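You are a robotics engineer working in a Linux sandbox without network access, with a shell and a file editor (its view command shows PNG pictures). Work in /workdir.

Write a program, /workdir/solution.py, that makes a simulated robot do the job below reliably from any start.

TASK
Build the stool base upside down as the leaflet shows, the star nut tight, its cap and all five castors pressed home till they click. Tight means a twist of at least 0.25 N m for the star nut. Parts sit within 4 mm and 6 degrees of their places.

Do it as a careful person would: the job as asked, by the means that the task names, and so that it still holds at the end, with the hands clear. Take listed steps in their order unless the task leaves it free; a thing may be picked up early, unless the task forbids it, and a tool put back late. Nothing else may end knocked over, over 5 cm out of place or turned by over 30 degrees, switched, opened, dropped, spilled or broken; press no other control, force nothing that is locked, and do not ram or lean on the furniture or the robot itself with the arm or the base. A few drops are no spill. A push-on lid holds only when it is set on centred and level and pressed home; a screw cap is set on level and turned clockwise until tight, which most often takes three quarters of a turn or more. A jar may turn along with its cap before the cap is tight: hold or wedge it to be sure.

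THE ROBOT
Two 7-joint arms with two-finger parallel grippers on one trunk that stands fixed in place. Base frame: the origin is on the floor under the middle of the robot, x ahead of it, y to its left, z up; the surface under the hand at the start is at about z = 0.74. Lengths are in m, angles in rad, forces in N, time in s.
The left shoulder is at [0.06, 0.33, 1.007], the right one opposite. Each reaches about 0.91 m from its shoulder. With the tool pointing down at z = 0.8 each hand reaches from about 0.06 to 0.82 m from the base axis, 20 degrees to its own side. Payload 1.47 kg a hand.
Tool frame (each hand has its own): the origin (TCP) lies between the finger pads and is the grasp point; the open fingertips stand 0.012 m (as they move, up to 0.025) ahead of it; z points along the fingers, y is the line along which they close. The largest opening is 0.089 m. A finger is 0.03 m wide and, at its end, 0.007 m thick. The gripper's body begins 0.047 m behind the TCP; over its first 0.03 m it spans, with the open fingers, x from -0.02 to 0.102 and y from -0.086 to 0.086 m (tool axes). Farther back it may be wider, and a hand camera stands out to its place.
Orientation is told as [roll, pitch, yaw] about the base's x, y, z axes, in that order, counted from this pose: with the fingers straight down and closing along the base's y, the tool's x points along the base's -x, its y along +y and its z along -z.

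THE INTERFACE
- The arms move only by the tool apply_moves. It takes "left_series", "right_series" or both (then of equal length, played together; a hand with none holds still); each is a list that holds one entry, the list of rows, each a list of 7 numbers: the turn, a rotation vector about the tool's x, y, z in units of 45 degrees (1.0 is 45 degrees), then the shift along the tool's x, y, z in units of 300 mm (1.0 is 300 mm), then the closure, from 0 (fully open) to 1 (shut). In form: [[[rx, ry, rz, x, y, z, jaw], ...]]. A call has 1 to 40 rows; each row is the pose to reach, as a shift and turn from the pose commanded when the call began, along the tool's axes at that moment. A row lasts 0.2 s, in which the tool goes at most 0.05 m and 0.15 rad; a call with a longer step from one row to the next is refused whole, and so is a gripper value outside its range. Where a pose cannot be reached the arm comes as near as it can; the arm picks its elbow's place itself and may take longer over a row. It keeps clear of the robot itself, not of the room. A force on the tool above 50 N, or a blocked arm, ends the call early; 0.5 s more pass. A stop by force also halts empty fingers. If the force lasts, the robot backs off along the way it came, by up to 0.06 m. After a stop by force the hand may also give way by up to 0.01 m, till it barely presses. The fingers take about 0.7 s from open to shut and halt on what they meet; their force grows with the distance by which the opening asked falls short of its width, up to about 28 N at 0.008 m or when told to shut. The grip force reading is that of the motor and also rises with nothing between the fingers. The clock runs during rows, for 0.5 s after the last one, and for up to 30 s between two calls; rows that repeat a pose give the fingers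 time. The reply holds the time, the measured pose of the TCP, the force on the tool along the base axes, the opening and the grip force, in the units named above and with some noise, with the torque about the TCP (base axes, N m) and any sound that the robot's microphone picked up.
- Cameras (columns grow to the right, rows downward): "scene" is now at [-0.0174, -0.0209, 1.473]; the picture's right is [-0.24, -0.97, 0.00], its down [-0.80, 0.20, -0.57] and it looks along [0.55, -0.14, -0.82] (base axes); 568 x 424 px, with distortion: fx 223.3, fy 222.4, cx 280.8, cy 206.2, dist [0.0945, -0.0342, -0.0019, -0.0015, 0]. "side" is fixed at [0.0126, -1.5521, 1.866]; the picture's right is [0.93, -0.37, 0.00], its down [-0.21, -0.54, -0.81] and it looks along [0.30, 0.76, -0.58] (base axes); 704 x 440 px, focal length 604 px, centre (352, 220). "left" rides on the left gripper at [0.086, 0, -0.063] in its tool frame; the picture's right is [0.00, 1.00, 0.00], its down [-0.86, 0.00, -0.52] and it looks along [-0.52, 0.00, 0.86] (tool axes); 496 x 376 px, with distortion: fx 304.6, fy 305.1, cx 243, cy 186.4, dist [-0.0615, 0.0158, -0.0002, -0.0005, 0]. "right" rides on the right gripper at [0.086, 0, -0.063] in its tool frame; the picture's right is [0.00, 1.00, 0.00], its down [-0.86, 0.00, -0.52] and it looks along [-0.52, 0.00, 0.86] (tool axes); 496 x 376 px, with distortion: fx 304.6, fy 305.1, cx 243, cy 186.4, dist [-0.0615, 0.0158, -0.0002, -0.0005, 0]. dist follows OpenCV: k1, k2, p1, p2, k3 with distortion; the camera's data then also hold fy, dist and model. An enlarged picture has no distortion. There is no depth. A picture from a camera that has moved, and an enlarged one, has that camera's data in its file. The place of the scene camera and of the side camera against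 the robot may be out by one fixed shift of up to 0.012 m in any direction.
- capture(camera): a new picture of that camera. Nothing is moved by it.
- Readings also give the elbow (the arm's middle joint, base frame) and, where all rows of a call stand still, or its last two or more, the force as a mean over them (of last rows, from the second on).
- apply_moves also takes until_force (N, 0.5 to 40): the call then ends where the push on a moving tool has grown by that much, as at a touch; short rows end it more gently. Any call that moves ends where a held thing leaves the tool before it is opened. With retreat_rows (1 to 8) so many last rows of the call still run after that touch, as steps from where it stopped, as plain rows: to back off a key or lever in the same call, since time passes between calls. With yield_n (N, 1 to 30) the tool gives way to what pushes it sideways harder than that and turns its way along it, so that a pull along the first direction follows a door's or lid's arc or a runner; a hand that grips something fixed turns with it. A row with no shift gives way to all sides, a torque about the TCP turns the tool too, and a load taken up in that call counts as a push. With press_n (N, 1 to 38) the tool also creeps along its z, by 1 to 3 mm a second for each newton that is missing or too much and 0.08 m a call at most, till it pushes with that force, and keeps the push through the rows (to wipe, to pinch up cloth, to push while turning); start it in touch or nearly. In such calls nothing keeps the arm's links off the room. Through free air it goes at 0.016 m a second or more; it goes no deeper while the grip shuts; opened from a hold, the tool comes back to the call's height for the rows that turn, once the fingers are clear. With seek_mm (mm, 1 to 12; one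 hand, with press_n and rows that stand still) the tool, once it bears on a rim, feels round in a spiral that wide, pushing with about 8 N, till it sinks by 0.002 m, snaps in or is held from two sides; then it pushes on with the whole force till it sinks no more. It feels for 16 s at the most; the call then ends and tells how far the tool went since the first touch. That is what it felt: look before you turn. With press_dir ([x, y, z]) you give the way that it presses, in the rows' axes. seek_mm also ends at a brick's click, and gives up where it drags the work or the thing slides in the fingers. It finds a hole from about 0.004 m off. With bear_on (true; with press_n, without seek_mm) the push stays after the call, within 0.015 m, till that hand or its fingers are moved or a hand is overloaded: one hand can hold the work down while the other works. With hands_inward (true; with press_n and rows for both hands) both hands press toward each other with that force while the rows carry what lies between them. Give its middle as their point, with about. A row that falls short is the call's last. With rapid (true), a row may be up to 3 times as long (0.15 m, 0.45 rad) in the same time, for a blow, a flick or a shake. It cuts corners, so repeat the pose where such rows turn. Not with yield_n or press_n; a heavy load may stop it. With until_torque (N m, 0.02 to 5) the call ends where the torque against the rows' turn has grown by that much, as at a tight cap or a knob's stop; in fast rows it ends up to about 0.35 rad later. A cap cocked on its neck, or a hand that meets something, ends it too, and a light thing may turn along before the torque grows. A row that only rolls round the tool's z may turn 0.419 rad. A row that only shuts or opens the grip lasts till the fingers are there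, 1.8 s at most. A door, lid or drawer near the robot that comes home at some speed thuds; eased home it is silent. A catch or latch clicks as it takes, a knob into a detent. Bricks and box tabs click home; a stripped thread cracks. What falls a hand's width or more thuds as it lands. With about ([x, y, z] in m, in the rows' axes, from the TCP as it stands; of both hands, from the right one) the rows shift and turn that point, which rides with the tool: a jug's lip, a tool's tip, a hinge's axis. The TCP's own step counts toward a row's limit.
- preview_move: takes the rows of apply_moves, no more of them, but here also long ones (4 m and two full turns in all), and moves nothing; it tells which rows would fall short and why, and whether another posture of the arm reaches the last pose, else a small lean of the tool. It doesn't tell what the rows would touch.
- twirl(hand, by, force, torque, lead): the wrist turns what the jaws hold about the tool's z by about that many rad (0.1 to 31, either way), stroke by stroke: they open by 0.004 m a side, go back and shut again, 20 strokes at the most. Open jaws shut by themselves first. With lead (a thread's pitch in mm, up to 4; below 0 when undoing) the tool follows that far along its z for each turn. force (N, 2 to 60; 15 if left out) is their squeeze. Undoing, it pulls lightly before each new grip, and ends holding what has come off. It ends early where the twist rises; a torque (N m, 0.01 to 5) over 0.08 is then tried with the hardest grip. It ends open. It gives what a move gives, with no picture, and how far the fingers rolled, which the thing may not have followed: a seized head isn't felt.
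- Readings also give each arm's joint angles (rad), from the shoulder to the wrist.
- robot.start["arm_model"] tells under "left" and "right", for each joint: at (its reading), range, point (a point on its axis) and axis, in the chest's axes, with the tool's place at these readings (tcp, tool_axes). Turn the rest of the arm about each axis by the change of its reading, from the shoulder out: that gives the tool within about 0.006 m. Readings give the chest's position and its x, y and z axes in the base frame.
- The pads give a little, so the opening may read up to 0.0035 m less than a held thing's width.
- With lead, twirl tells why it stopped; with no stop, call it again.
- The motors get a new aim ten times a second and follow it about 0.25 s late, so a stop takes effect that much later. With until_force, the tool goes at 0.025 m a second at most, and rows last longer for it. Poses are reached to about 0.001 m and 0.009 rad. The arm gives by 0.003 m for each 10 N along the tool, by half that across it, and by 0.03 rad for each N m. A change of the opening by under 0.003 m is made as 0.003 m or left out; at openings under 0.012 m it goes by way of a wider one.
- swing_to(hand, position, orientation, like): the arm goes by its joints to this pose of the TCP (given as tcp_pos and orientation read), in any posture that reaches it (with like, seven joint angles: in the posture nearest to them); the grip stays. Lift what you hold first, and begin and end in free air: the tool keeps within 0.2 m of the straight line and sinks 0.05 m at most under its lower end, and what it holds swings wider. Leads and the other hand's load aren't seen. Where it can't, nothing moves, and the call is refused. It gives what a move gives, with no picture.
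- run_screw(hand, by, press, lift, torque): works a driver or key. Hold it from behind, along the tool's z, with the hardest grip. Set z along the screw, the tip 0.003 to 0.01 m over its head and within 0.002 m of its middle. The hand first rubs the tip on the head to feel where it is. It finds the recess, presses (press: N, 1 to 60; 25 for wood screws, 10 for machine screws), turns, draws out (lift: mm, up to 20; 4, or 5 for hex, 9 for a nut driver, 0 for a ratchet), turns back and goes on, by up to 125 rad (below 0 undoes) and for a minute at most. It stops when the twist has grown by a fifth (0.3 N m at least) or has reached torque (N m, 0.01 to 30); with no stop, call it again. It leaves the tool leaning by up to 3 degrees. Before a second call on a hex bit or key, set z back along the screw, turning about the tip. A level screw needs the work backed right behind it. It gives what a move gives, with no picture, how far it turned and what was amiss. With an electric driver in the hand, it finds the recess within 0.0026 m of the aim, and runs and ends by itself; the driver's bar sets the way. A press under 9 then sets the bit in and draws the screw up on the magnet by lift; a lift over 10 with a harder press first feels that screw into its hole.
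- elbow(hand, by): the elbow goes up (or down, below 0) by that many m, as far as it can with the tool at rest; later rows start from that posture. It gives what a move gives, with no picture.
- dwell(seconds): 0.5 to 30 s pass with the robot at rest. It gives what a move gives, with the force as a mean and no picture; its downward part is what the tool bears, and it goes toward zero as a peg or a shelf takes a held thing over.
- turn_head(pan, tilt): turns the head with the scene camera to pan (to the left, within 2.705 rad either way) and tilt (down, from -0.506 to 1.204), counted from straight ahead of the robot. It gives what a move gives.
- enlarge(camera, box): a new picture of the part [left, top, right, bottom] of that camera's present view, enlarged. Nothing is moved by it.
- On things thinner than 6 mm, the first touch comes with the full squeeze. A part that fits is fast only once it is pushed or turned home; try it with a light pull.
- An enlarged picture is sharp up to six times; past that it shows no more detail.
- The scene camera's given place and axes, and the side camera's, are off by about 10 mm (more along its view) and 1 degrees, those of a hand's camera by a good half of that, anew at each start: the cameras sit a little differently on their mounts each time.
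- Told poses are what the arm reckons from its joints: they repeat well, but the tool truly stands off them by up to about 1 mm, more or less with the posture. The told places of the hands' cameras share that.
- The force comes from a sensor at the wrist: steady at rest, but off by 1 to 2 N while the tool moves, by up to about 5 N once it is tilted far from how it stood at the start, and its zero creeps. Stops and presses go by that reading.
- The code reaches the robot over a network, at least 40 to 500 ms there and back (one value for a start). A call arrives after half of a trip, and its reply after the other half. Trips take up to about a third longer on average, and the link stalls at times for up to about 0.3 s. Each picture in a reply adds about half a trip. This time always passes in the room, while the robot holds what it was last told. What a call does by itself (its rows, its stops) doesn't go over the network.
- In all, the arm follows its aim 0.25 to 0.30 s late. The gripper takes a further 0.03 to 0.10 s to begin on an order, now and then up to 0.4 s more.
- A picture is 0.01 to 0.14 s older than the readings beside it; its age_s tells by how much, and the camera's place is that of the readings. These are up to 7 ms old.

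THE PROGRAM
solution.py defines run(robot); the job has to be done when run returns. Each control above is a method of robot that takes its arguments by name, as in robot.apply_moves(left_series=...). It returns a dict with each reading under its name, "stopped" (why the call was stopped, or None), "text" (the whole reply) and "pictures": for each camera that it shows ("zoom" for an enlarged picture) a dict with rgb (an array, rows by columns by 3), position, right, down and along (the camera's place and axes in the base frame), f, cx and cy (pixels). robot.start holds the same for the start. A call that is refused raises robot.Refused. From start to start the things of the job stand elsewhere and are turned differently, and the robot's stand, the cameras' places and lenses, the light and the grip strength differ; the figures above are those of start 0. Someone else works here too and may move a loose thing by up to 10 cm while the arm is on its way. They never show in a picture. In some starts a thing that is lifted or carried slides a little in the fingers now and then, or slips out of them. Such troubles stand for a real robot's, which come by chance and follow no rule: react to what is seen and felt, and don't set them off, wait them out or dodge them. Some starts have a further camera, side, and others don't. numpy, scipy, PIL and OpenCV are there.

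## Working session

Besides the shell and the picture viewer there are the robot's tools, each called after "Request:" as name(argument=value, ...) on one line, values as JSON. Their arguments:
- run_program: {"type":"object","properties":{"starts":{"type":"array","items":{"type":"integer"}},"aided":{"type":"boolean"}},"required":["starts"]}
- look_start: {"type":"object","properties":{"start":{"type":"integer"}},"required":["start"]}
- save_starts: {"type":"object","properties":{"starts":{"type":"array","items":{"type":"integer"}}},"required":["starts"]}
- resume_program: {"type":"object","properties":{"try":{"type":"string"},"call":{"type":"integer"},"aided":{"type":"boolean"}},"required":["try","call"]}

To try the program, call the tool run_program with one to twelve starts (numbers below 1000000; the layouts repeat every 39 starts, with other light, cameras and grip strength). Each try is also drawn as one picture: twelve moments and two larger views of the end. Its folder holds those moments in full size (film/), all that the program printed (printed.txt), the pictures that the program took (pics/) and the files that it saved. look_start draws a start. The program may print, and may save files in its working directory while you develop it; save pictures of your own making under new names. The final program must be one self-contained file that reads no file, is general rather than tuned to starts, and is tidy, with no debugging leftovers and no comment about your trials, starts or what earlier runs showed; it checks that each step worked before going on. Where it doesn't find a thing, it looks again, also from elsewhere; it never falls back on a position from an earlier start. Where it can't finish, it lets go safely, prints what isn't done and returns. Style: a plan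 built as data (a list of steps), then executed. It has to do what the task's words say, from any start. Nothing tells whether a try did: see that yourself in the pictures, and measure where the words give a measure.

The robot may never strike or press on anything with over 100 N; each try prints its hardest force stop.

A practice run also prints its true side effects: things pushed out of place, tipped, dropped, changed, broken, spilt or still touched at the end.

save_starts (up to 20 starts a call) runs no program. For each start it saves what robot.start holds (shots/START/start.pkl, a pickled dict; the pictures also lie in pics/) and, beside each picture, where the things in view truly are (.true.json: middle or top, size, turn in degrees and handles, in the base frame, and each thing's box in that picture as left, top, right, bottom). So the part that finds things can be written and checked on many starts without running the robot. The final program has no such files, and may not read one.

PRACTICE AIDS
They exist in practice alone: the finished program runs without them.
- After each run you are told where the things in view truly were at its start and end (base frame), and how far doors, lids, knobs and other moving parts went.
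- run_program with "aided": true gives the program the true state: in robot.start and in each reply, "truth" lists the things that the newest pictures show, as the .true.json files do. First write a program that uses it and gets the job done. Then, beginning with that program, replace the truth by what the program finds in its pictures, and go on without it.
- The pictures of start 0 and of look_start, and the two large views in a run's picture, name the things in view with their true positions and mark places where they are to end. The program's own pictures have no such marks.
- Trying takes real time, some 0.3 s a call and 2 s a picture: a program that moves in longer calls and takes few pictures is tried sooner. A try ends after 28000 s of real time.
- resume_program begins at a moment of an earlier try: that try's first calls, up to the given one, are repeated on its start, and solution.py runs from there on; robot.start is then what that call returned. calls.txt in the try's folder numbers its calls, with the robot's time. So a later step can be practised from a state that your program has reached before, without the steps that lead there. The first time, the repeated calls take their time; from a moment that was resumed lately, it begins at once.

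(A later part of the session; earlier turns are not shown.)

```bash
            raise Trouble(f"the {self.name} arm did not swing through ({reply['stopped']})")

    def travel(self, goal, bench, terrain):
        """Up, across by the joints and down to a goal, on a way that keeps off the terrain."""
        points = self.bulk()
        now = self.read("joint angles")[None]
        end, strain = self.chain.solve([goal])
        if np.isinf(strain[0]):
            raise Trouble(f"the {self.name} hand cannot reach its goal")
        detours = [[]] + [[tool_at([0.42, y * self.side, 1.08], yaw)] for y in (0.3, 0.1) for yaw in (0.0, 1.6, -1.6)]
        for detour, extra in itertools.product(detours, (0.0, 0.04, 0.09)):
            first, last = (lifted(pose, max(0.0, bench.level + CRUISE + extra - carry(pose, points)[:, 2].min()))
                           for pose in (self.pose, goal))
            ends, arrived = self.chain.descend(np.array([first, last]), np.vstack([now, end]), 10, 0.0)
            stops = [ends[0], *(self.chain.solve([pose])[0][0] for pose in detour), ends[1]]
            way = np.vstack([np.linspace(a, b, 30) for a, b in zip(stops[:-1], stops[1:])])
            room = terrain.headroom(self.chain.forward(way)[0], points, (24,))[0]
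            least = min(0.012, room[0] - 0.002, room[-1] - 0.002)
            if arrived.all() and room.min() > least and terrain.arm_clear(self.chain, way[2:-2]).all():
                if apart(first, self.pose) > 2 * MM:
                    self.glide(first, 0.03, 0)
                for pose, joints in zip(detour + [last], stops[1:]):
                    self.swing(pose, joints)
                self.glide(goal, 0.03)
                return
        raise Trouble(f"no free way for the {self.name} hand")


E
cat > src/50_plan.py <<'E'
# ------------------------------------------------------------------------------------------- planning

SLOTS = [turn(Z, 72 * DEG * k) @ shift(0.120) for k in range(5)]
STACK = {"plate": 38 * MM, "washer": 51 * MM, "nut": 53 * MM, "cap": 67 * MM}
SOCKET = np.array([75, 0, 30]) * MM
STEM_ROOT = np.array([17, 0, -31]) * MM


def places_for(name, bench):
    """The poses, in the hub's frame, that the next part of a kind may take."""
    fitted = [thing for thing in bench.assembly() if thing.kind.name == name]
    if name == "leg":
        return [slot for slot in SLOTS if all(apart(slot, leg.place) > 0.05 for leg in fitted)]
    if name == "castor":
        sockets = [carry(leg.place, SOCKET) for leg in bench.all("leg")]
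        return [shift(*socket) @ turn(Z, yaw) @ shift(*-STEM_ROOT) for socket in sockets
                for yaw in np.arange(0, 360, 20) * DEG
                if all(length(carry(castor.place, STEM_ROOT) - socket) > 0.05 for castor in fitted)]
    return [shift(z=STACK[name]) @ turn(Z, yaw) for yaw in np.arange(0, 360, 20) * DEG]


def pinches(thing):
    """Ways to pinch a thing, in its frame and in mm: middle, closing line, width, points of contact, cost."""
    def patch(u, us, v, vs):
        return np.array([a * u + b * v for a in us for b in vs])

    name, up = thing.kind.name, thing.pose[2, :3]
    if name == "leg":
        along = np.arange(-14, 15, 4)
        return [([x, 0, 27 - 0.1 * (x + 15)], Y, 29 - 0.063 * x, patch(X, along, Z, range(-8, 6, 2)), abs(x + 20) / 50)
                for x in (-40, -28, -15, 0, 15, 30)]
    if name == "castor":
        found = [([0, 0, 0], Y, 47, patch(X, range(-12, 13, 4), Z, range(-12, 13, 4)), 0.2)] * int(abs(up[1]) < 0.7)
        for angle in np.arange(0, 180, 15) * DEG:
            line = turn(Y, angle)[:3, 0]
            for offset in (0, 8 * np.sign(up[1])):
                found.append(([0, offset, 0], line, 51, patch(Y, np.arange(-21, 22, 3) - offset, X, [0]),
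                              0.02 * abs(offset)))
        return found
    width, low, high = {"hub": (10, 50, 75), "plate": (40, 3, 13), "washer": (30, 0, 2), "nut": (40, 4, 14),
                        "cap": (18, 0, 11)}[name]
    contact = patch(Z, np.linspace(low - high, high - low, 9) / 2, X, [0])
    if name == "nut":
        return [(turn(Z, a)[:3, 0] * 1.3 + [0, 0, 9], turn(Z, a)[:3, 0], width,
                 patch(Z, range(-4, 5), turn(Z, a)[:3, 1], [-9, 9]), 0.0) for a in np.arange(0, 360, 72) * DEG]
    level = heading(np.cross(up, Z)) if abs(up[2]) < 0.99 else 0.0
    return [([0, 0, (low + high) / 2], turn(Z, level + a)[:3, 0], width, contact, 0.0)
            for a in np.arange(0, 180, 20) * DEG]


@dataclass
class Grasp:
    tool: np.ndarray        # the tool's pose in the thing's frame
    width: float
    opening: float
    cost: float

    @property
    def gaps(self):
        return self.width + 5 * MM, self.opening


def grasps(thing, terrain):
    """The grasps of a thing that are clear of it and of all else, as the hand comes straight down."""
    found, up = [], thing.pose[2, :3]
    own = Terrain(Bench(0.0))
    own.maps[0] = relief([thing.body], 0.0)
    for middle, line, width, contact, cost in pinches(thing):
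        roll = abs(line @ up)
        if roll > 0.25:
            continue
        down = unit(line * (line @ up) - up)
        if thing.kind.period < 360 and abs(up[2]) > 0.7:
            down = -np.sign(up[2]) * Z
        group = []
        for sign, lean in itertools.product((1, -1), (0, 15, -15, 30, -30, 45, -45, 55, -55)):
            axes = frame(np.multiply(middle, MM), np.cross(sign * line, down), sign * line, down) @ turn(Y, lean * DEG)
            local = contact @ axes[:3, :3]
            options = []
            for depth, side in itertools.product((0, 2, 3.5, 5, 8, 12, 17), (0, 6, -6, 12, -12) if lean else (0,)):
                held = ((local[:, 2] < depth - 0.5) & (np.abs(local[:, 0] + side) < 14.5)).mean()
                if held > 0.35 and depth < local[:, 2].max() + 7:
                    tool = axes @ shift(-side * MM, 0, depth * MM - finger_reach(width * MM))
                    options.append((cost + 2 * (1 - held) + 0.02 * abs(side) + 0.4 / (depth + 1) + 3 * roll, tool))
            group += options
        if not group:
            continue
        costs, tools = np.array([cost for cost, _ in group]), np.array([tool for _, tool in group])
        best, openings = np.full(len(group), np.inf), np.zeros(len(group))
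        for spare, extra in ((14, 0.0), (7, 0.5)):
            gaps = (width + 5) * MM, (width + spare) * MM
            fingers = np.vstack([points for gap in gaps for points in hand_points(round(gap / MM))])
            crowding = extra + terrain.crowding(thing.pose @ tools, gaps)
            crowding[own.headroom(thing.pose @ tools, fingers, (0,))[0] < 0.5 * MM] = np.inf
            openings[crowding < best] = gaps[1]
            best = np.minimum(best, crowding)
        taken = set()
        for k in np.argsort(costs + best):
            key = tuple(tools[k][:3, :3].round(2).ravel())
            if np.isfinite(best[k]) and key not in taken:
                taken.add(key)
                found.append(Grasp(tools[k], width * MM, openings[k], costs[k] + best[k]))
    return found


def lean_of(tools):
    """The angle between the fingers and straight down."""
    return np.arccos(np.clip(-tools[..., 2, 2], -1, 1))


def fitting_cost(name, grasp):
    """How ill a grasp suits the fitting of a part; infinite where it will not do."""
    lean = lean_of(grasp.tool)
    if name == "leg":
        return np.inf if lean > 35 * DEG or grasp.tool[0, 0] > 0 else 2 * lean
    if name == "castor":
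        return np.inf if lean > 62 * DEG else 0.5 * lean + 3 * abs(grasp.tool[2, 1])
    return np.inf if lean > {"nut": 1, "cap": 17}.get(name, 32) * DEG else 3 * lean


@dataclass
class Transfer:
    arm: Arm
    thing: Thing
    grasp: Grasp
    goal: int       # index into the goals that were offered
    cost: float


def plan_transfer(arms, thing, goals, terrain, fitting, goal_costs=0.0):
    """The best hand, grasp and goal for taking a thing to one of some poses, or None."""
    options = grasps(thing, terrain)
    if fitting:
        options = [Grasp(g.tool, g.width, g.opening, g.cost + fitting_cost(thing.kind.name, g)) for g in options]
    options = [grasp for grasp in options if np.isfinite(grasp.cost)]
    best = None
    for arm in arms if options else []:
        picks = thing.pose @ np.array([grasp.tool for grasp in options])
        costs = arm.reach(picks, terrain, CRUISE)[1] + [grasp.cost for grasp in options] + 0.6 * lean_of(picks)
        pairs = []
        for k in np.argsort(costs)[:40]:
            places = np.asarray(goals) @ options[k].tool
            usable = np.flatnonzero(lean_of(places) < 62 * DEG)
            if np.isinf(costs[k]) or not len(usable):
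                continue
            gaps = options[k].width, options[k].width + 8 * MM
            total = costs[k] + (0.6 * lean_of(places) + goal_costs)[usable] + terrain.crowding(places[usable], gaps)
            pairs += [(cost, k, goal) for cost, goal in zip(total, usable) if np.isfinite(cost)]
        pairs.sort()
        for start in range(0, min(len(pairs), 600), 150):
            batch = pairs[start:start + 150]
            if best and batch[0][0] >= best.cost:
                break
            strains = arm.reach([goals[goal] @ options[k].tool for _, k, goal in batch], terrain, CRUISE)[1]
            for (cost, k, goal), strain in zip(batch, strains):
                if cost + strain < (best.cost if best else np.inf):
                    best = Transfer(arm, thing, options[k], goal, cost + strain)
    return best


def star_points():
    """Points along the finished base, in the hub's frame, and the room that each needs round it."""
    radii = np.array([60, 75, 90, 105, 120, 135, 150, 165, 180, 195])
    rooms = np.array([24, 36, 38, 38, 38, 30, 22, 20, 20, 22])
    points = np.vstack([[0, 0, 0], *fivefold([np.outer(radii, X)])])
    return points * MM, np.concatenate([[68], np.tile(rooms, 5)]) * MM


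def in_the_way(bench, pose, hub_only=False):
    """The loose parts that lie where a base with its hub in this pose is to be built."""
    points, rooms = star_points()
    count = 1 if hub_only else None
    return [thing for thing in bench.things if thing.kind.loose and thing.place is None and
            (room_in(~footprint([thing.body]))[cells(carry(pose, points[:count]))] < rooms[:count] - 5 * MM).any()]


def choose_site(bench, arms):
    """Where to build: on the bench, within reach, off the fixtures, with the least to clear away."""
    points, rooms = star_points()
    hub = bench.hub.pose
    x, y, yaw = np.mgrid[0.34:0.70:0.01, -0.24:0.24:0.01, 0:72 * DEG:4 * DEG].reshape(3, -1)
    x, y, yaw = np.append(x, hub[0, 3]), np.append(y, hub[1, 3]), np.append(yaw, heading(hub[:3, 0]))
    spots = (x + 1j * y)[:, None] + np.exp(1j * yaw)[:, None] * (points[:, 0] + 1j * points[:, 1])
    index = cells(np.stack([spots.real, spots.imag], -1))
    cost = np.where(np.arange(len(x)) < len(x) - 1, 1.2, 0.0)
    cost += 100 * np.clip(0.03 - room_in(bench.top)[index].min(1), 0, 1) + 50 * (room_in(bench.top)[index].min(1) < 0.012)
    for arm in arms:
        stretch = np.abs(spots - complex(*arm.chain.points[0, :2]))
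        cost += 25 * np.clip(stretch[:, 0] - 0.57, 0, 1) + 10 * np.clip(0.3 - stretch.min(1), 0, 1)
    for thing in bench.things:
        if thing is bench.hub:
            continue
        spare = (room_in(~footprint([thing.body]))[index] - rooms).min(1)
        if thing.kind.loose:
            under_hub = room_in(~footprint([thing.body]))[index[0][:, 0], index[1][:, 0]] < rooms[0]
            cost += np.where(under_hub | (thing.kind.name != "leg"), 1.0, 0.3) * (spare < 0)
        else:
            wanted = 0.05 if thing.kind.name == "leaflet" else 0.01
            cost += 50 * (spare < -4 * MM) + 1.0 * np.clip(1 - spare / wanted, 0, 2)
    best = cost.argmin()
    debug("site", x[best], y[best], yaw[best] / DEG, cost[best], "stay", cost[-1])
    return hub if best == len(x) - 1 else shift(x[best], y[best], bench.level) @ turn(Z, yaw[best])


def spare_spots(bench, arms, thing, site, count=8):
    """Roomy places on the bench for setting a thing down, each with a cost."""
    points, _ = star_points()
    star = np.zeros(GRID.shape[:2], np.uint8)
    for ray in cells(carry(site, points[10::10]))[::-1], :
        for end in zip(*ray):
            cv2.line(star, tuple(map(int, cells(site[:3, 3])[::-1])), tuple(map(int, end)), 1, int(0.05 / CELL))
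    star |= footprint([(HUB, site)])
    taken = footprint(bench.bodies(thing)) | (star > 0)
    radius = thing.kind.shape.radius
    spare = np.minimum(room_in(~taken), room_in(bench.top) + 0.01) - radius
    stretch = np.min([np.abs(length(GRID - arm.chain.points[0, :2]) - 0.47) for arm in arms], 0)
    cost = 2.5 * np.clip(1 - spare / 0.06, 0, 1) + 12 * np.clip(stretch - 0.08, 0, 1) + length(GRID - thing.middle[:2])
    cost[spare < 0.012] = np.inf
    spots = []
    while len(spots) < count and np.isfinite(cost.min()):
        best = np.unravel_index(cost.argmin(), cost.shape)
        spots.append((*GRID[best], cost[best]))
        cost[length(GRID - GRID[best]) < 0.08] = np.inf
    return spots


E
cat > src/15_debug.py <<'E'
import pickle, os, time
DBG = {"n": 0, "log": None, "t0": time.time(), "save": False}


def debug(*words):
    with np.printoptions(precision=4, suppress=True, linewidth=200):
        text = " ".join(f"{w:.4g}" if isinstance(w, (float, np.floating)) else str(w) for w in words)
    if DBG["log"]:
        DBG["log"].write(text + "\n"); DBG["log"].flush()
    elif not DBG.get("quiet"):
        print(text)


def debug_call(arm, control, arguments, reply):
    DBG["n"] += 1
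    h = arm.name
    extra = [l for l in reply["text"].split("\n") if not l.startswith(("t:", "left_", "right_", "chest", "head", "left joints", "right joints"))]
    opts = {k: v for k, v in arguments.items() if not k.endswith("series") and k not in ("position", "orientation", "like", "hand")}
    debug(f"    #{DBG['n']} t={reply['t']} {h[0]} {control[:5]}", opts or "", reply[h + "_tcp_pos"], "F", reply[h + "_wrist_force"], "M", reply[h + "_wrist_torque"],
          "gap", reply[h + "_finger_gap"], reply[h + "_grip_force"], reply["stopped"] or "", extra or "")


def debug_look(arm, view, reply):
    DBG["n"] += 1
    view.number = DBG["n"]
    debug(f"    #{DBG['n']} look {arm.name[0]}", (difference(arm.pose, view.tool) * 1000).round(1))
    DBG["truth"] = reply.get("truth")
    if DBG["save"]:
        p = dict(reply["pictures"]["zoom"]); p["rgb"] = cv2.imencode(".png", p["rgb"])[1]
        pickle.dump(dict(picture=p, hand=arm.name, gap=arm.gap, error=arm.lens.error, hue=arm.lens.bench_hue, truth=reply.get("truth")), open(f"v{DBG['n']:04d}.pkl", "wb"))


def debug_fit(tag, views, bodies, others=()):
    if DBG["save"]:
        names = {k.shape: n for n, k in KINDS.items()}
        for view in views:
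            pickle.dump(dict(view=view.number, bodies=[(names[s], p) for s, p in bodies], others=[(names[s], p) for s, p in others]), open(f"f{view.number:04d}_{tag}.pkl", "wb"))


E
cat > src/60_job.py <<'E'
# ------------------------------------------------------------------------------------------------ job

SURVEY = {"left": [(0.42, 0.12), (0.70, 0.12), (0.70, 0.40), (0.42, 0.40)],
          "right": [(0.42, -0.48), (0.70, -0.48), (0.70, -0.18), (0.42, -0.18)]}
STRAIGHT_DOWN = 31 * DEG        # the lean at which a hand's camera looks straight down
IN_FINGERS = np.array([4 * MM, 1 * MM, 1.5 * MM, 1 * DEG, 4 * DEG, 3 * DEG])
SHIFTED = np.array([5 * MM, 5 * MM, 0.3 * MM, 0.05 * DEG, 0.05 * DEG, 3 * DEG])


class Job:
    """The two arms, what they know of the bench, and the steps of the work."""

    def __init__(self, robot):
        readings = dict(robot.start)
        self.arms = [Arm(robot, name, readings) for name in HANDS]
        self.bench = Bench(0.74)
        self.site = None

    # -- getting about

    def terrain(self, *but):
        return Terrain(self.bench, *but, *[arm.load for arm in self.arms])

    def other(self, arm):
        return self.arms[arm is self.arms[0]]

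    def park(self, arm):
        if apart(arm.pose, arm.rest) > 0.02:
            arm.travel(arm.rest, self.bench, self.terrain())

    def travel(self, arm, goal):
        self.park(self.other(arm))
        arm.travel(goal, self.bench, self.terrain())

    def viewpoints(self, arm, point, distance, *but):
        """Tool poses from which the camera sees a point freely, the directions of sight, and their costs."""
        terrain = self.terrain(*but)
        poses = np.array([camera_on(point, distance, yaw * DEG, lean * DEG)
                          for yaw in range(0, 360, 30) for lean in (45, 31, 15, 0, -15)])
        sights = (poses @ CAMERA_MOUNT)[:, :3, 2]
        joints, costs = arm.reach(poses, terrain, 0.03)
        costs += self.terrain().crowding(shift(z=-0.015) @ poses, [WIDEST]) + 0.8 * length(sights[:, :2])
        rays = point - sights[:, None] * np.linspace(0.015, distance, 30)[:, None]
        costs += 2.0 * (rays[..., 2] < terrain.maps[6][cells(rays)]).any(1)
        return poses, sights, costs + 0.12 * length(joints - arm.read("joint angles"))

    # -- seeing

    def photograph_bench(self):
        views = []
        for arm in self.arms:
            self.park(self.other(arm))
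            arm.set_gap(WIDEST)
            for x, y in SURVEY[arm.name]:
                self.travel(arm, camera_on([x, y, self.bench.level], 0.42, 0.0, STRAIGHT_DOWN))
                views.append(arm.look())
            if arm.lens.bench_hue is None:
                arm.lens.bench_hue = learn_bench_hue(views[-4:], self.bench.level)
        return views

    def calibrate_camera(self, arm, survey):
        """Sees the hub from all sides, and works out from that how the camera sits on the hand."""
        hub = self.bench.hub
        poses, _, costs = self.viewpoints(arm, hub.middle, 0.21, hub)
        offsets = (poses @ CAMERA_MOUNT)[:, :3, :3].reshape(len(poses), -1)
        views = [view for view in survey if view.lens is arm.lens and view.shows(view.project(hub.middle), 40)]
        novelty = np.full(len(poses), 2.5)
        for _ in range(5):
            best = np.argmin(np.where(costs < 3.5, costs, np.inf) * 0.3 - novelty)
            novelty = np.minimum(novelty, length(offsets - offsets[best]) + length(poses[:, :3, 2] - poses[best, :3, 2]))
            self.travel(arm, poses[best])
            views.append(arm.look(hub.middle, 0.095))
        guesses = [lifted(hub.pose, z * MM) @ turn(Z, yaw * DEG) for z in (-14, -7, 0, 7, 14) for yaw in (-3, 0, 3)]
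        fits = [(view, *locate(alone(HUB), guesses, [view], 0.04, LEVEL, keep=2)) for view in views]
        for view, pose, agreement in fits:
            debug_fit("cal", [view], [(HUB, pose)])
        good = [(view, pose) for view, pose, agreement in fits if agreement > 0.45]
        if len(good) < 4:
            raise Trouble("the hub was not seen well enough to calibrate on")
        error, pose, misses = calibrate(*zip(*good), self.bench.level)
        debug("calibration", arm.name, (difference(np.eye(4), error) * 1000).round(1), pose[:3, 3], misses.round(1), np.round([f[2] for f in fits], 2))
        if np.sort(misses)[-2] > 2.0:
            raise Trouble("the views of the hub disagree")
        arm.lens.error, hub.pose = error, pose
        return pose[2, 3]

    def get_bearings(self):
        """Surveys the bench and calibrates both cameras."""
        bench = self.bench
        views = self.photograph_bench()
        bench.things = []
        bench.find_top(views, 25)
        for name in ("leaflet", "hub"):
            bench.find(KINDS[name], views, calibrated=False)
        if not bench.all("hub"):
            raise Trouble("the hub was not found")
        bench.level = np.mean([self.calibrate_camera(arm, views) for arm in self.arms[::-1]])
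        bench.hub.pose[2, 3], bench.hub.place = bench.level, np.eye(4)
        bench.find_top(views, 8)
        self.take_stock(views)

    def take_stock(self, views):
        self.bench.things = self.bench.assembly()
        for kind in KINDS.values():
            self.bench.find(kind, views)

    def examine(self, thing, arm):
        """Looks closely at a thing from two sides, and finds how it lies."""
        kind, bench = thing.kind, self.bench
        arm.set_gap(WIDEST) if arm.gap < 0.08 else None
        radius = kind.shape.radius + 0.012
        poses, sights, costs = self.viewpoints(arm, thing.middle, 0.17 + 0.5 * kind.shape.radius, thing)
        views = []
        for _ in range(2):
            best = costs.argmin()
            if np.isinf(costs[best]):
                break
            self.travel(arm, poses[best])
            views.append(arm.look(thing.middle, radius))
            costs = costs + 6 * np.clip(0.65 - length(sights - sights[best]), 0, 1)
        others = bench.bodies(thing)
        x, y = carry(thing.pose, np.zeros(3) if kind.name == "castor" else kind.shape.middle)[:2]
        pose, agreement = locate(alone(kind.shape), [thing.pose] + bench.guesses(kind, x, y), views, 0.012, RESTING, others)
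        free, better = fit(alone(kind.shape), pose, views, LOOSE, others, (2, 1.5, 1, 0.7))
        debug("examine", kind.name, carry(pose, kind.shape.middle), round(tilt_of(pose) / DEG), agreement, "free", better, (difference(pose, free) * 1000).round(1))
        thing.pose = pose
        debug_fit("exam", views, [thing.body], others)

    def see_assembly(self, views, others=()):
        """Corrects the pose of the hub and all that is fitted to it; returns the agreement."""
        bench = self.bench
        members = [(thing.kind.shape, thing.place) for thing in bench.assembly()]
        loose = [thing.body for thing in bench.things if thing.place is None]
        pose, agreement = fit(members, bench.hub.pose, views, SHIFTED, loose)
        debug("assembly", (difference(bench.hub.pose, pose) * 1000).round(2), agreement)
        bench.move_assembly(pose)
        debug_fit("base", views, [t.body for t in bench.assembly()], loose)
        return agreement

    def see_load(self, arm, view):
        """Corrects the pose of the load in the fingers; returns the agreement."""
        thing = arm.load
        pose, agreement = fit(alone(thing.kind.shape), thing.pose, [view], IN_FINGERS, self.bench.bodies(thing),
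                              axes=view.tool[:3, :3])
        debug("load", (difference(view.tool, pose @ inv(arm.hold)) * 1000).round(2), agreement)
        thing.pose, arm.hold = pose, inv(view.tool) @ pose
        debug_fit("load", [view], [thing.body], self.bench.bodies(thing))
        return agreement

    # -- handling

    def pick(self, plan):
        arm, thing, grasp = plan.arm, plan.thing, plan.grasp
        debug("pick", thing.kind.name, arm.name, "cost", plan.cost, "lean", lean_of(thing.pose @ grasp.tool) / DEG, lean_of(grasp.tool) / DEG, "open", grasp.opening, carry(inv(grasp.tool), np.zeros(3)))
        self.travel(arm, lifted(thing.pose @ grasp.tool, 0.07))
        view = arm.look(thing.middle, thing.kind.shape.radius + 0.012)
        pose, agreement = fit(alone(thing.kind.shape), thing.pose, [view], SHIFTED, self.bench.bodies(thing))
        debug("hover", (difference(thing.pose, pose) * 1000).round(2), agreement)
        thing.pose = pose
        debug_fit("hover", [view], [thing.body], self.bench.bodies(thing))
        arm.set_gap(grasp.opening)
        goal = thing.pose @ grasp.tool
        arm.glide(lifted(goal, 0.035), 0.02, 0)
        reply = arm.move(goal, 0.004, until_force=6)
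        if reply["stopped"]:
            raise Trouble(f"the fingers met something on their way down to the {thing.kind.name}")
        arm.set_gap(0.0)
        if abs(arm.gap + 1.5 * MM - grasp.width) > 4 * MM:
            raise Trouble(f"the fingers did not close on the {thing.kind.name}")
        arm.load, arm.hold = thing, inv(arm.pose) @ thing.pose
        arm.glide(lifted(arm.pose, 0.03), 0.01)
        self.see_load(arm, arm.look(thing.middle, thing.kind.shape.radius + 0.012))

    def release(self, arm, spare=8 * MM):
        arm.load = None
        arm.set_gap(arm.gap + spare + 1.5 * MM)
        arm.glide(lifted(arm.pose, 0.05), 0.015, 0)

    def set_down(self, arm, goal):
        self.travel(arm, lifted(goal @ inv(arm.hold), 0.03))
        self.see_load(arm, arm.look(arm.load.middle, arm.load.kind.shape.radius + 0.012))
        arm.glide(lifted(goal @ inv(arm.hold), 0.006), 0.01)
        arm.move(lifted(goal @ inv(arm.hold), -0.003), 0.001, until_force=3)
        thing = arm.load
        self.release(arm)
        thing.pose = goal

    def line_up(self, arm, place, entry):
        """Brings the load over its place in the assembly, till it is 2 mm from entering; entry is its way in."""
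        thing = arm.load
        self.travel(arm, lifted(self.bench.hub.pose @ place @ inv(arm.hold), entry + 0.02))
        for height in (0.008, 0.002, 0.002, 0.002):
            mate = carry(self.bench.hub.pose @ place, MOUTH[thing.kind.name])
            view = arm.look(mate + [0, 0, entry], 0.045 if thing.kind.name != "plate" else 0.09)
            self.see_load(arm, view)
            self.see_assembly([view])
            if thing.kind.name != "leg":
                place = spun_like(place, inv(self.bench.hub.pose) @ thing.pose, MOUTH[thing.kind.name])
            goal = lifted(self.bench.hub.pose @ place, entry + height)
            miss = carry(thing.pose, MOUTH[thing.kind.name]) - carry(goal, MOUTH[thing.kind.name])
            debug("line up", (miss * 1000).round(2), (difference(goal, thing.pose)[3:] / DEG).round(2))
            if length(miss[:2]) < 0.15 * MM and abs(miss[2]) < 1 * MM and length(difference(goal, thing.pose)[3:]) < 0.5 * DEG:
                break
            arm.glide(goal @ inv(arm.hold), 0.01, 2)
        return place


MOUTH = {"leg": np.array([-80, 0, 7]) * MM, "castor": np.array([17, 0, -53]) * MM,
         **{name: np.zeros(3) for name in STACK}}


def spun_like(place, pose, pivot):
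    """A place, turned about the upright line through a pivot so that it heads like a pose."""
    return turned_at(place, turn(Z, rotvec(pose @ inv(place))[2]), carry(place, pivot))


E
cat > build.py <<'E'
import glob,sys
s=''.join(open(f).read() for f in sorted(glob.glob('/workdir/dev/src/*.py')))
for f in sys.argv[1:]: s+=open(f).read()
open('/workdir/solution.py','w').write(s); compile(s,'s','exec')
E
cat > exp3.py <<'E'
def run(robot):
    DBG.update(log=open("log.txt","w"),save=True)
    job=Job(robot); job.get_bearings()
    b=job.bench; job.site=choose_site(b,job.arms)
    debug("way",[(t.kind.name,t.middle) for t in in_the_way(b,job.site)])
    pickle.dump(dict(level=b.level,top=b.top,things=[(t.kind.name,t.pose,t.place) for t in b.things],lenses=[(a.lens.error,a.lens.bench_hue) for a in job.arms],start={k:v for k,v in robot.start.items() if k!='pictures'}),open('state.pkl','wb'))
    debug('real',time.time()-DBG['t0'])
    # hub test
    goals=[shift(0.0,-0.01)@b.hub.pose@turn(Z,20*DEG)]
    plan=plan_transfer(job.arms,b.hub,goals,job.terrain(b.hub),False)
    job.pick(plan); plan.arm.call('dwell',seconds=1); job.set_down(plan.arm,goals[0])
    job.examine(b.hub,plan.arm)
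    legs=[]
    for leg in b.all('leg'):
        places=[p for p in places_for('leg',b) if not (footprint([(LEG,b.hub.pose@p)],0.005)&footprint(b.bodies(b.hub,leg))).any()]
        plan=plan_transfer(job.arms,leg,[b.hub.pose@p for p in places],job.terrain(leg),True)
        if plan: legs.append((plan.cost,plan,places[plan.goal]))
        debug('leg',plan and plan.cost,time.time()-DBG['t0'])
    _,plan,place=min(legs,key=lambda x:x[0]); arm=plan.arm
    job.pick(plan); job.line_up(arm,place,0.031)
    arm.move(lifted(arm.pose,-0.012),0.001,until_force=4)
    arm.move(lifted(arm.pose,-0.024),0.002,until_force=6)
    arm.call('dwell',seconds=1)
    job.release(arm); arm.look()
E
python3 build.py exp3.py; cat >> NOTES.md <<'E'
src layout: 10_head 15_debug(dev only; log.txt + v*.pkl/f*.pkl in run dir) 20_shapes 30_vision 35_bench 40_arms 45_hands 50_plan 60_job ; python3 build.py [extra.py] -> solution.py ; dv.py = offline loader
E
```

```text
(no output)
```

Request:
run_program(starts=[8])

```text
start 8: the program ran to its end; ended at 222 s after 113 calls; force stops 0; side effects: none; picture: runs/008_start8/film.png
truly, at the start (base frame, m): base hub middle [0.559, 0.015, 0.778], turned -113.0 degrees; base leg middle [0.391, 0.383, 0.759], turned 93.0 degrees; base leg middle [0.471, 0.421, 0.759], turned 81.0 degrees; base leg middle [0.586, 0.477, 0.759], turned 94.0 degrees; base leg middle [0.687, 0.169, 0.759], turned -99.0 degrees; base leg middle [0.51, 0.162, 0.759], turned 0.0 degrees; clamp plate middle [0.684, -0.413, 0.747], turned -173.0 degrees; hub washer middle [0.754, 0.371, 0.759], turned -85.0 degrees; star nut middle [0.665, 0.333, 0.747], turned 176.0 degrees; thread cap middle [0.758, 0.131, 0.746], turned -139.0 degrees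; grey castor middle [0.488, -0.448, 0.764], turned -155.0 degrees; grey castor middle [0.688, -0.132, 0.764], turned 65.0 degrees; grey castor middle [0.405, -0.097, 0.764], turned 89.0 degrees; grey castor middle [0.731, 0.004, 0.764], turned 78.0 degrees; grey castor middle [0.759, -0.124, 0.764], turned -175.0 degrees; castor block middle [0.496, -0.275, 0.754], turned -90.0 degrees
truly, at the end (base frame, m): base hub middle [0.56, 0.005, 0.778], turned -93.0 degrees; base leg middle [0.391, 0.383, 0.759], turned 93.0 degrees; base leg middle [0.471, 0.421, 0.759], turned 81.0 degrees; base leg middle [0.586, 0.477, 0.759], turned 94.0 degrees; base leg middle [0.634, 0.097, 0.759], turned 52.0 degrees; base leg middle [0.51, 0.162, 0.759], turned 0.0 degrees; clamp plate middle [0.684, -0.413, 0.747], turned -173.0 degrees; hub washer middle [0.754, 0.371, 0.759], turned -85.0 degrees; star nut middle [0.665, 0.333, 0.747], turned 176.0 degrees; thread cap middle [0.758, 0.131, 0.746], turned -139.0 degrees; grey castor middle [0.488, -0.448, 0.764], turned -155.0 degrees; grey castor middle [0.688, -0.132, 0.764], turned 65.0 degrees; grey castor middle [0.405, -0.097, 0.764], turned 89.0 degrees; grey castor middle [0.731, 0.004, 0.764], turned 78.0 degrees; grey castor middle [0.759, -0.124, 0.764], turned -175.0 degrees; leaflet middle [0.917, 0.093, 0.873], turned -86.0 degrees
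```

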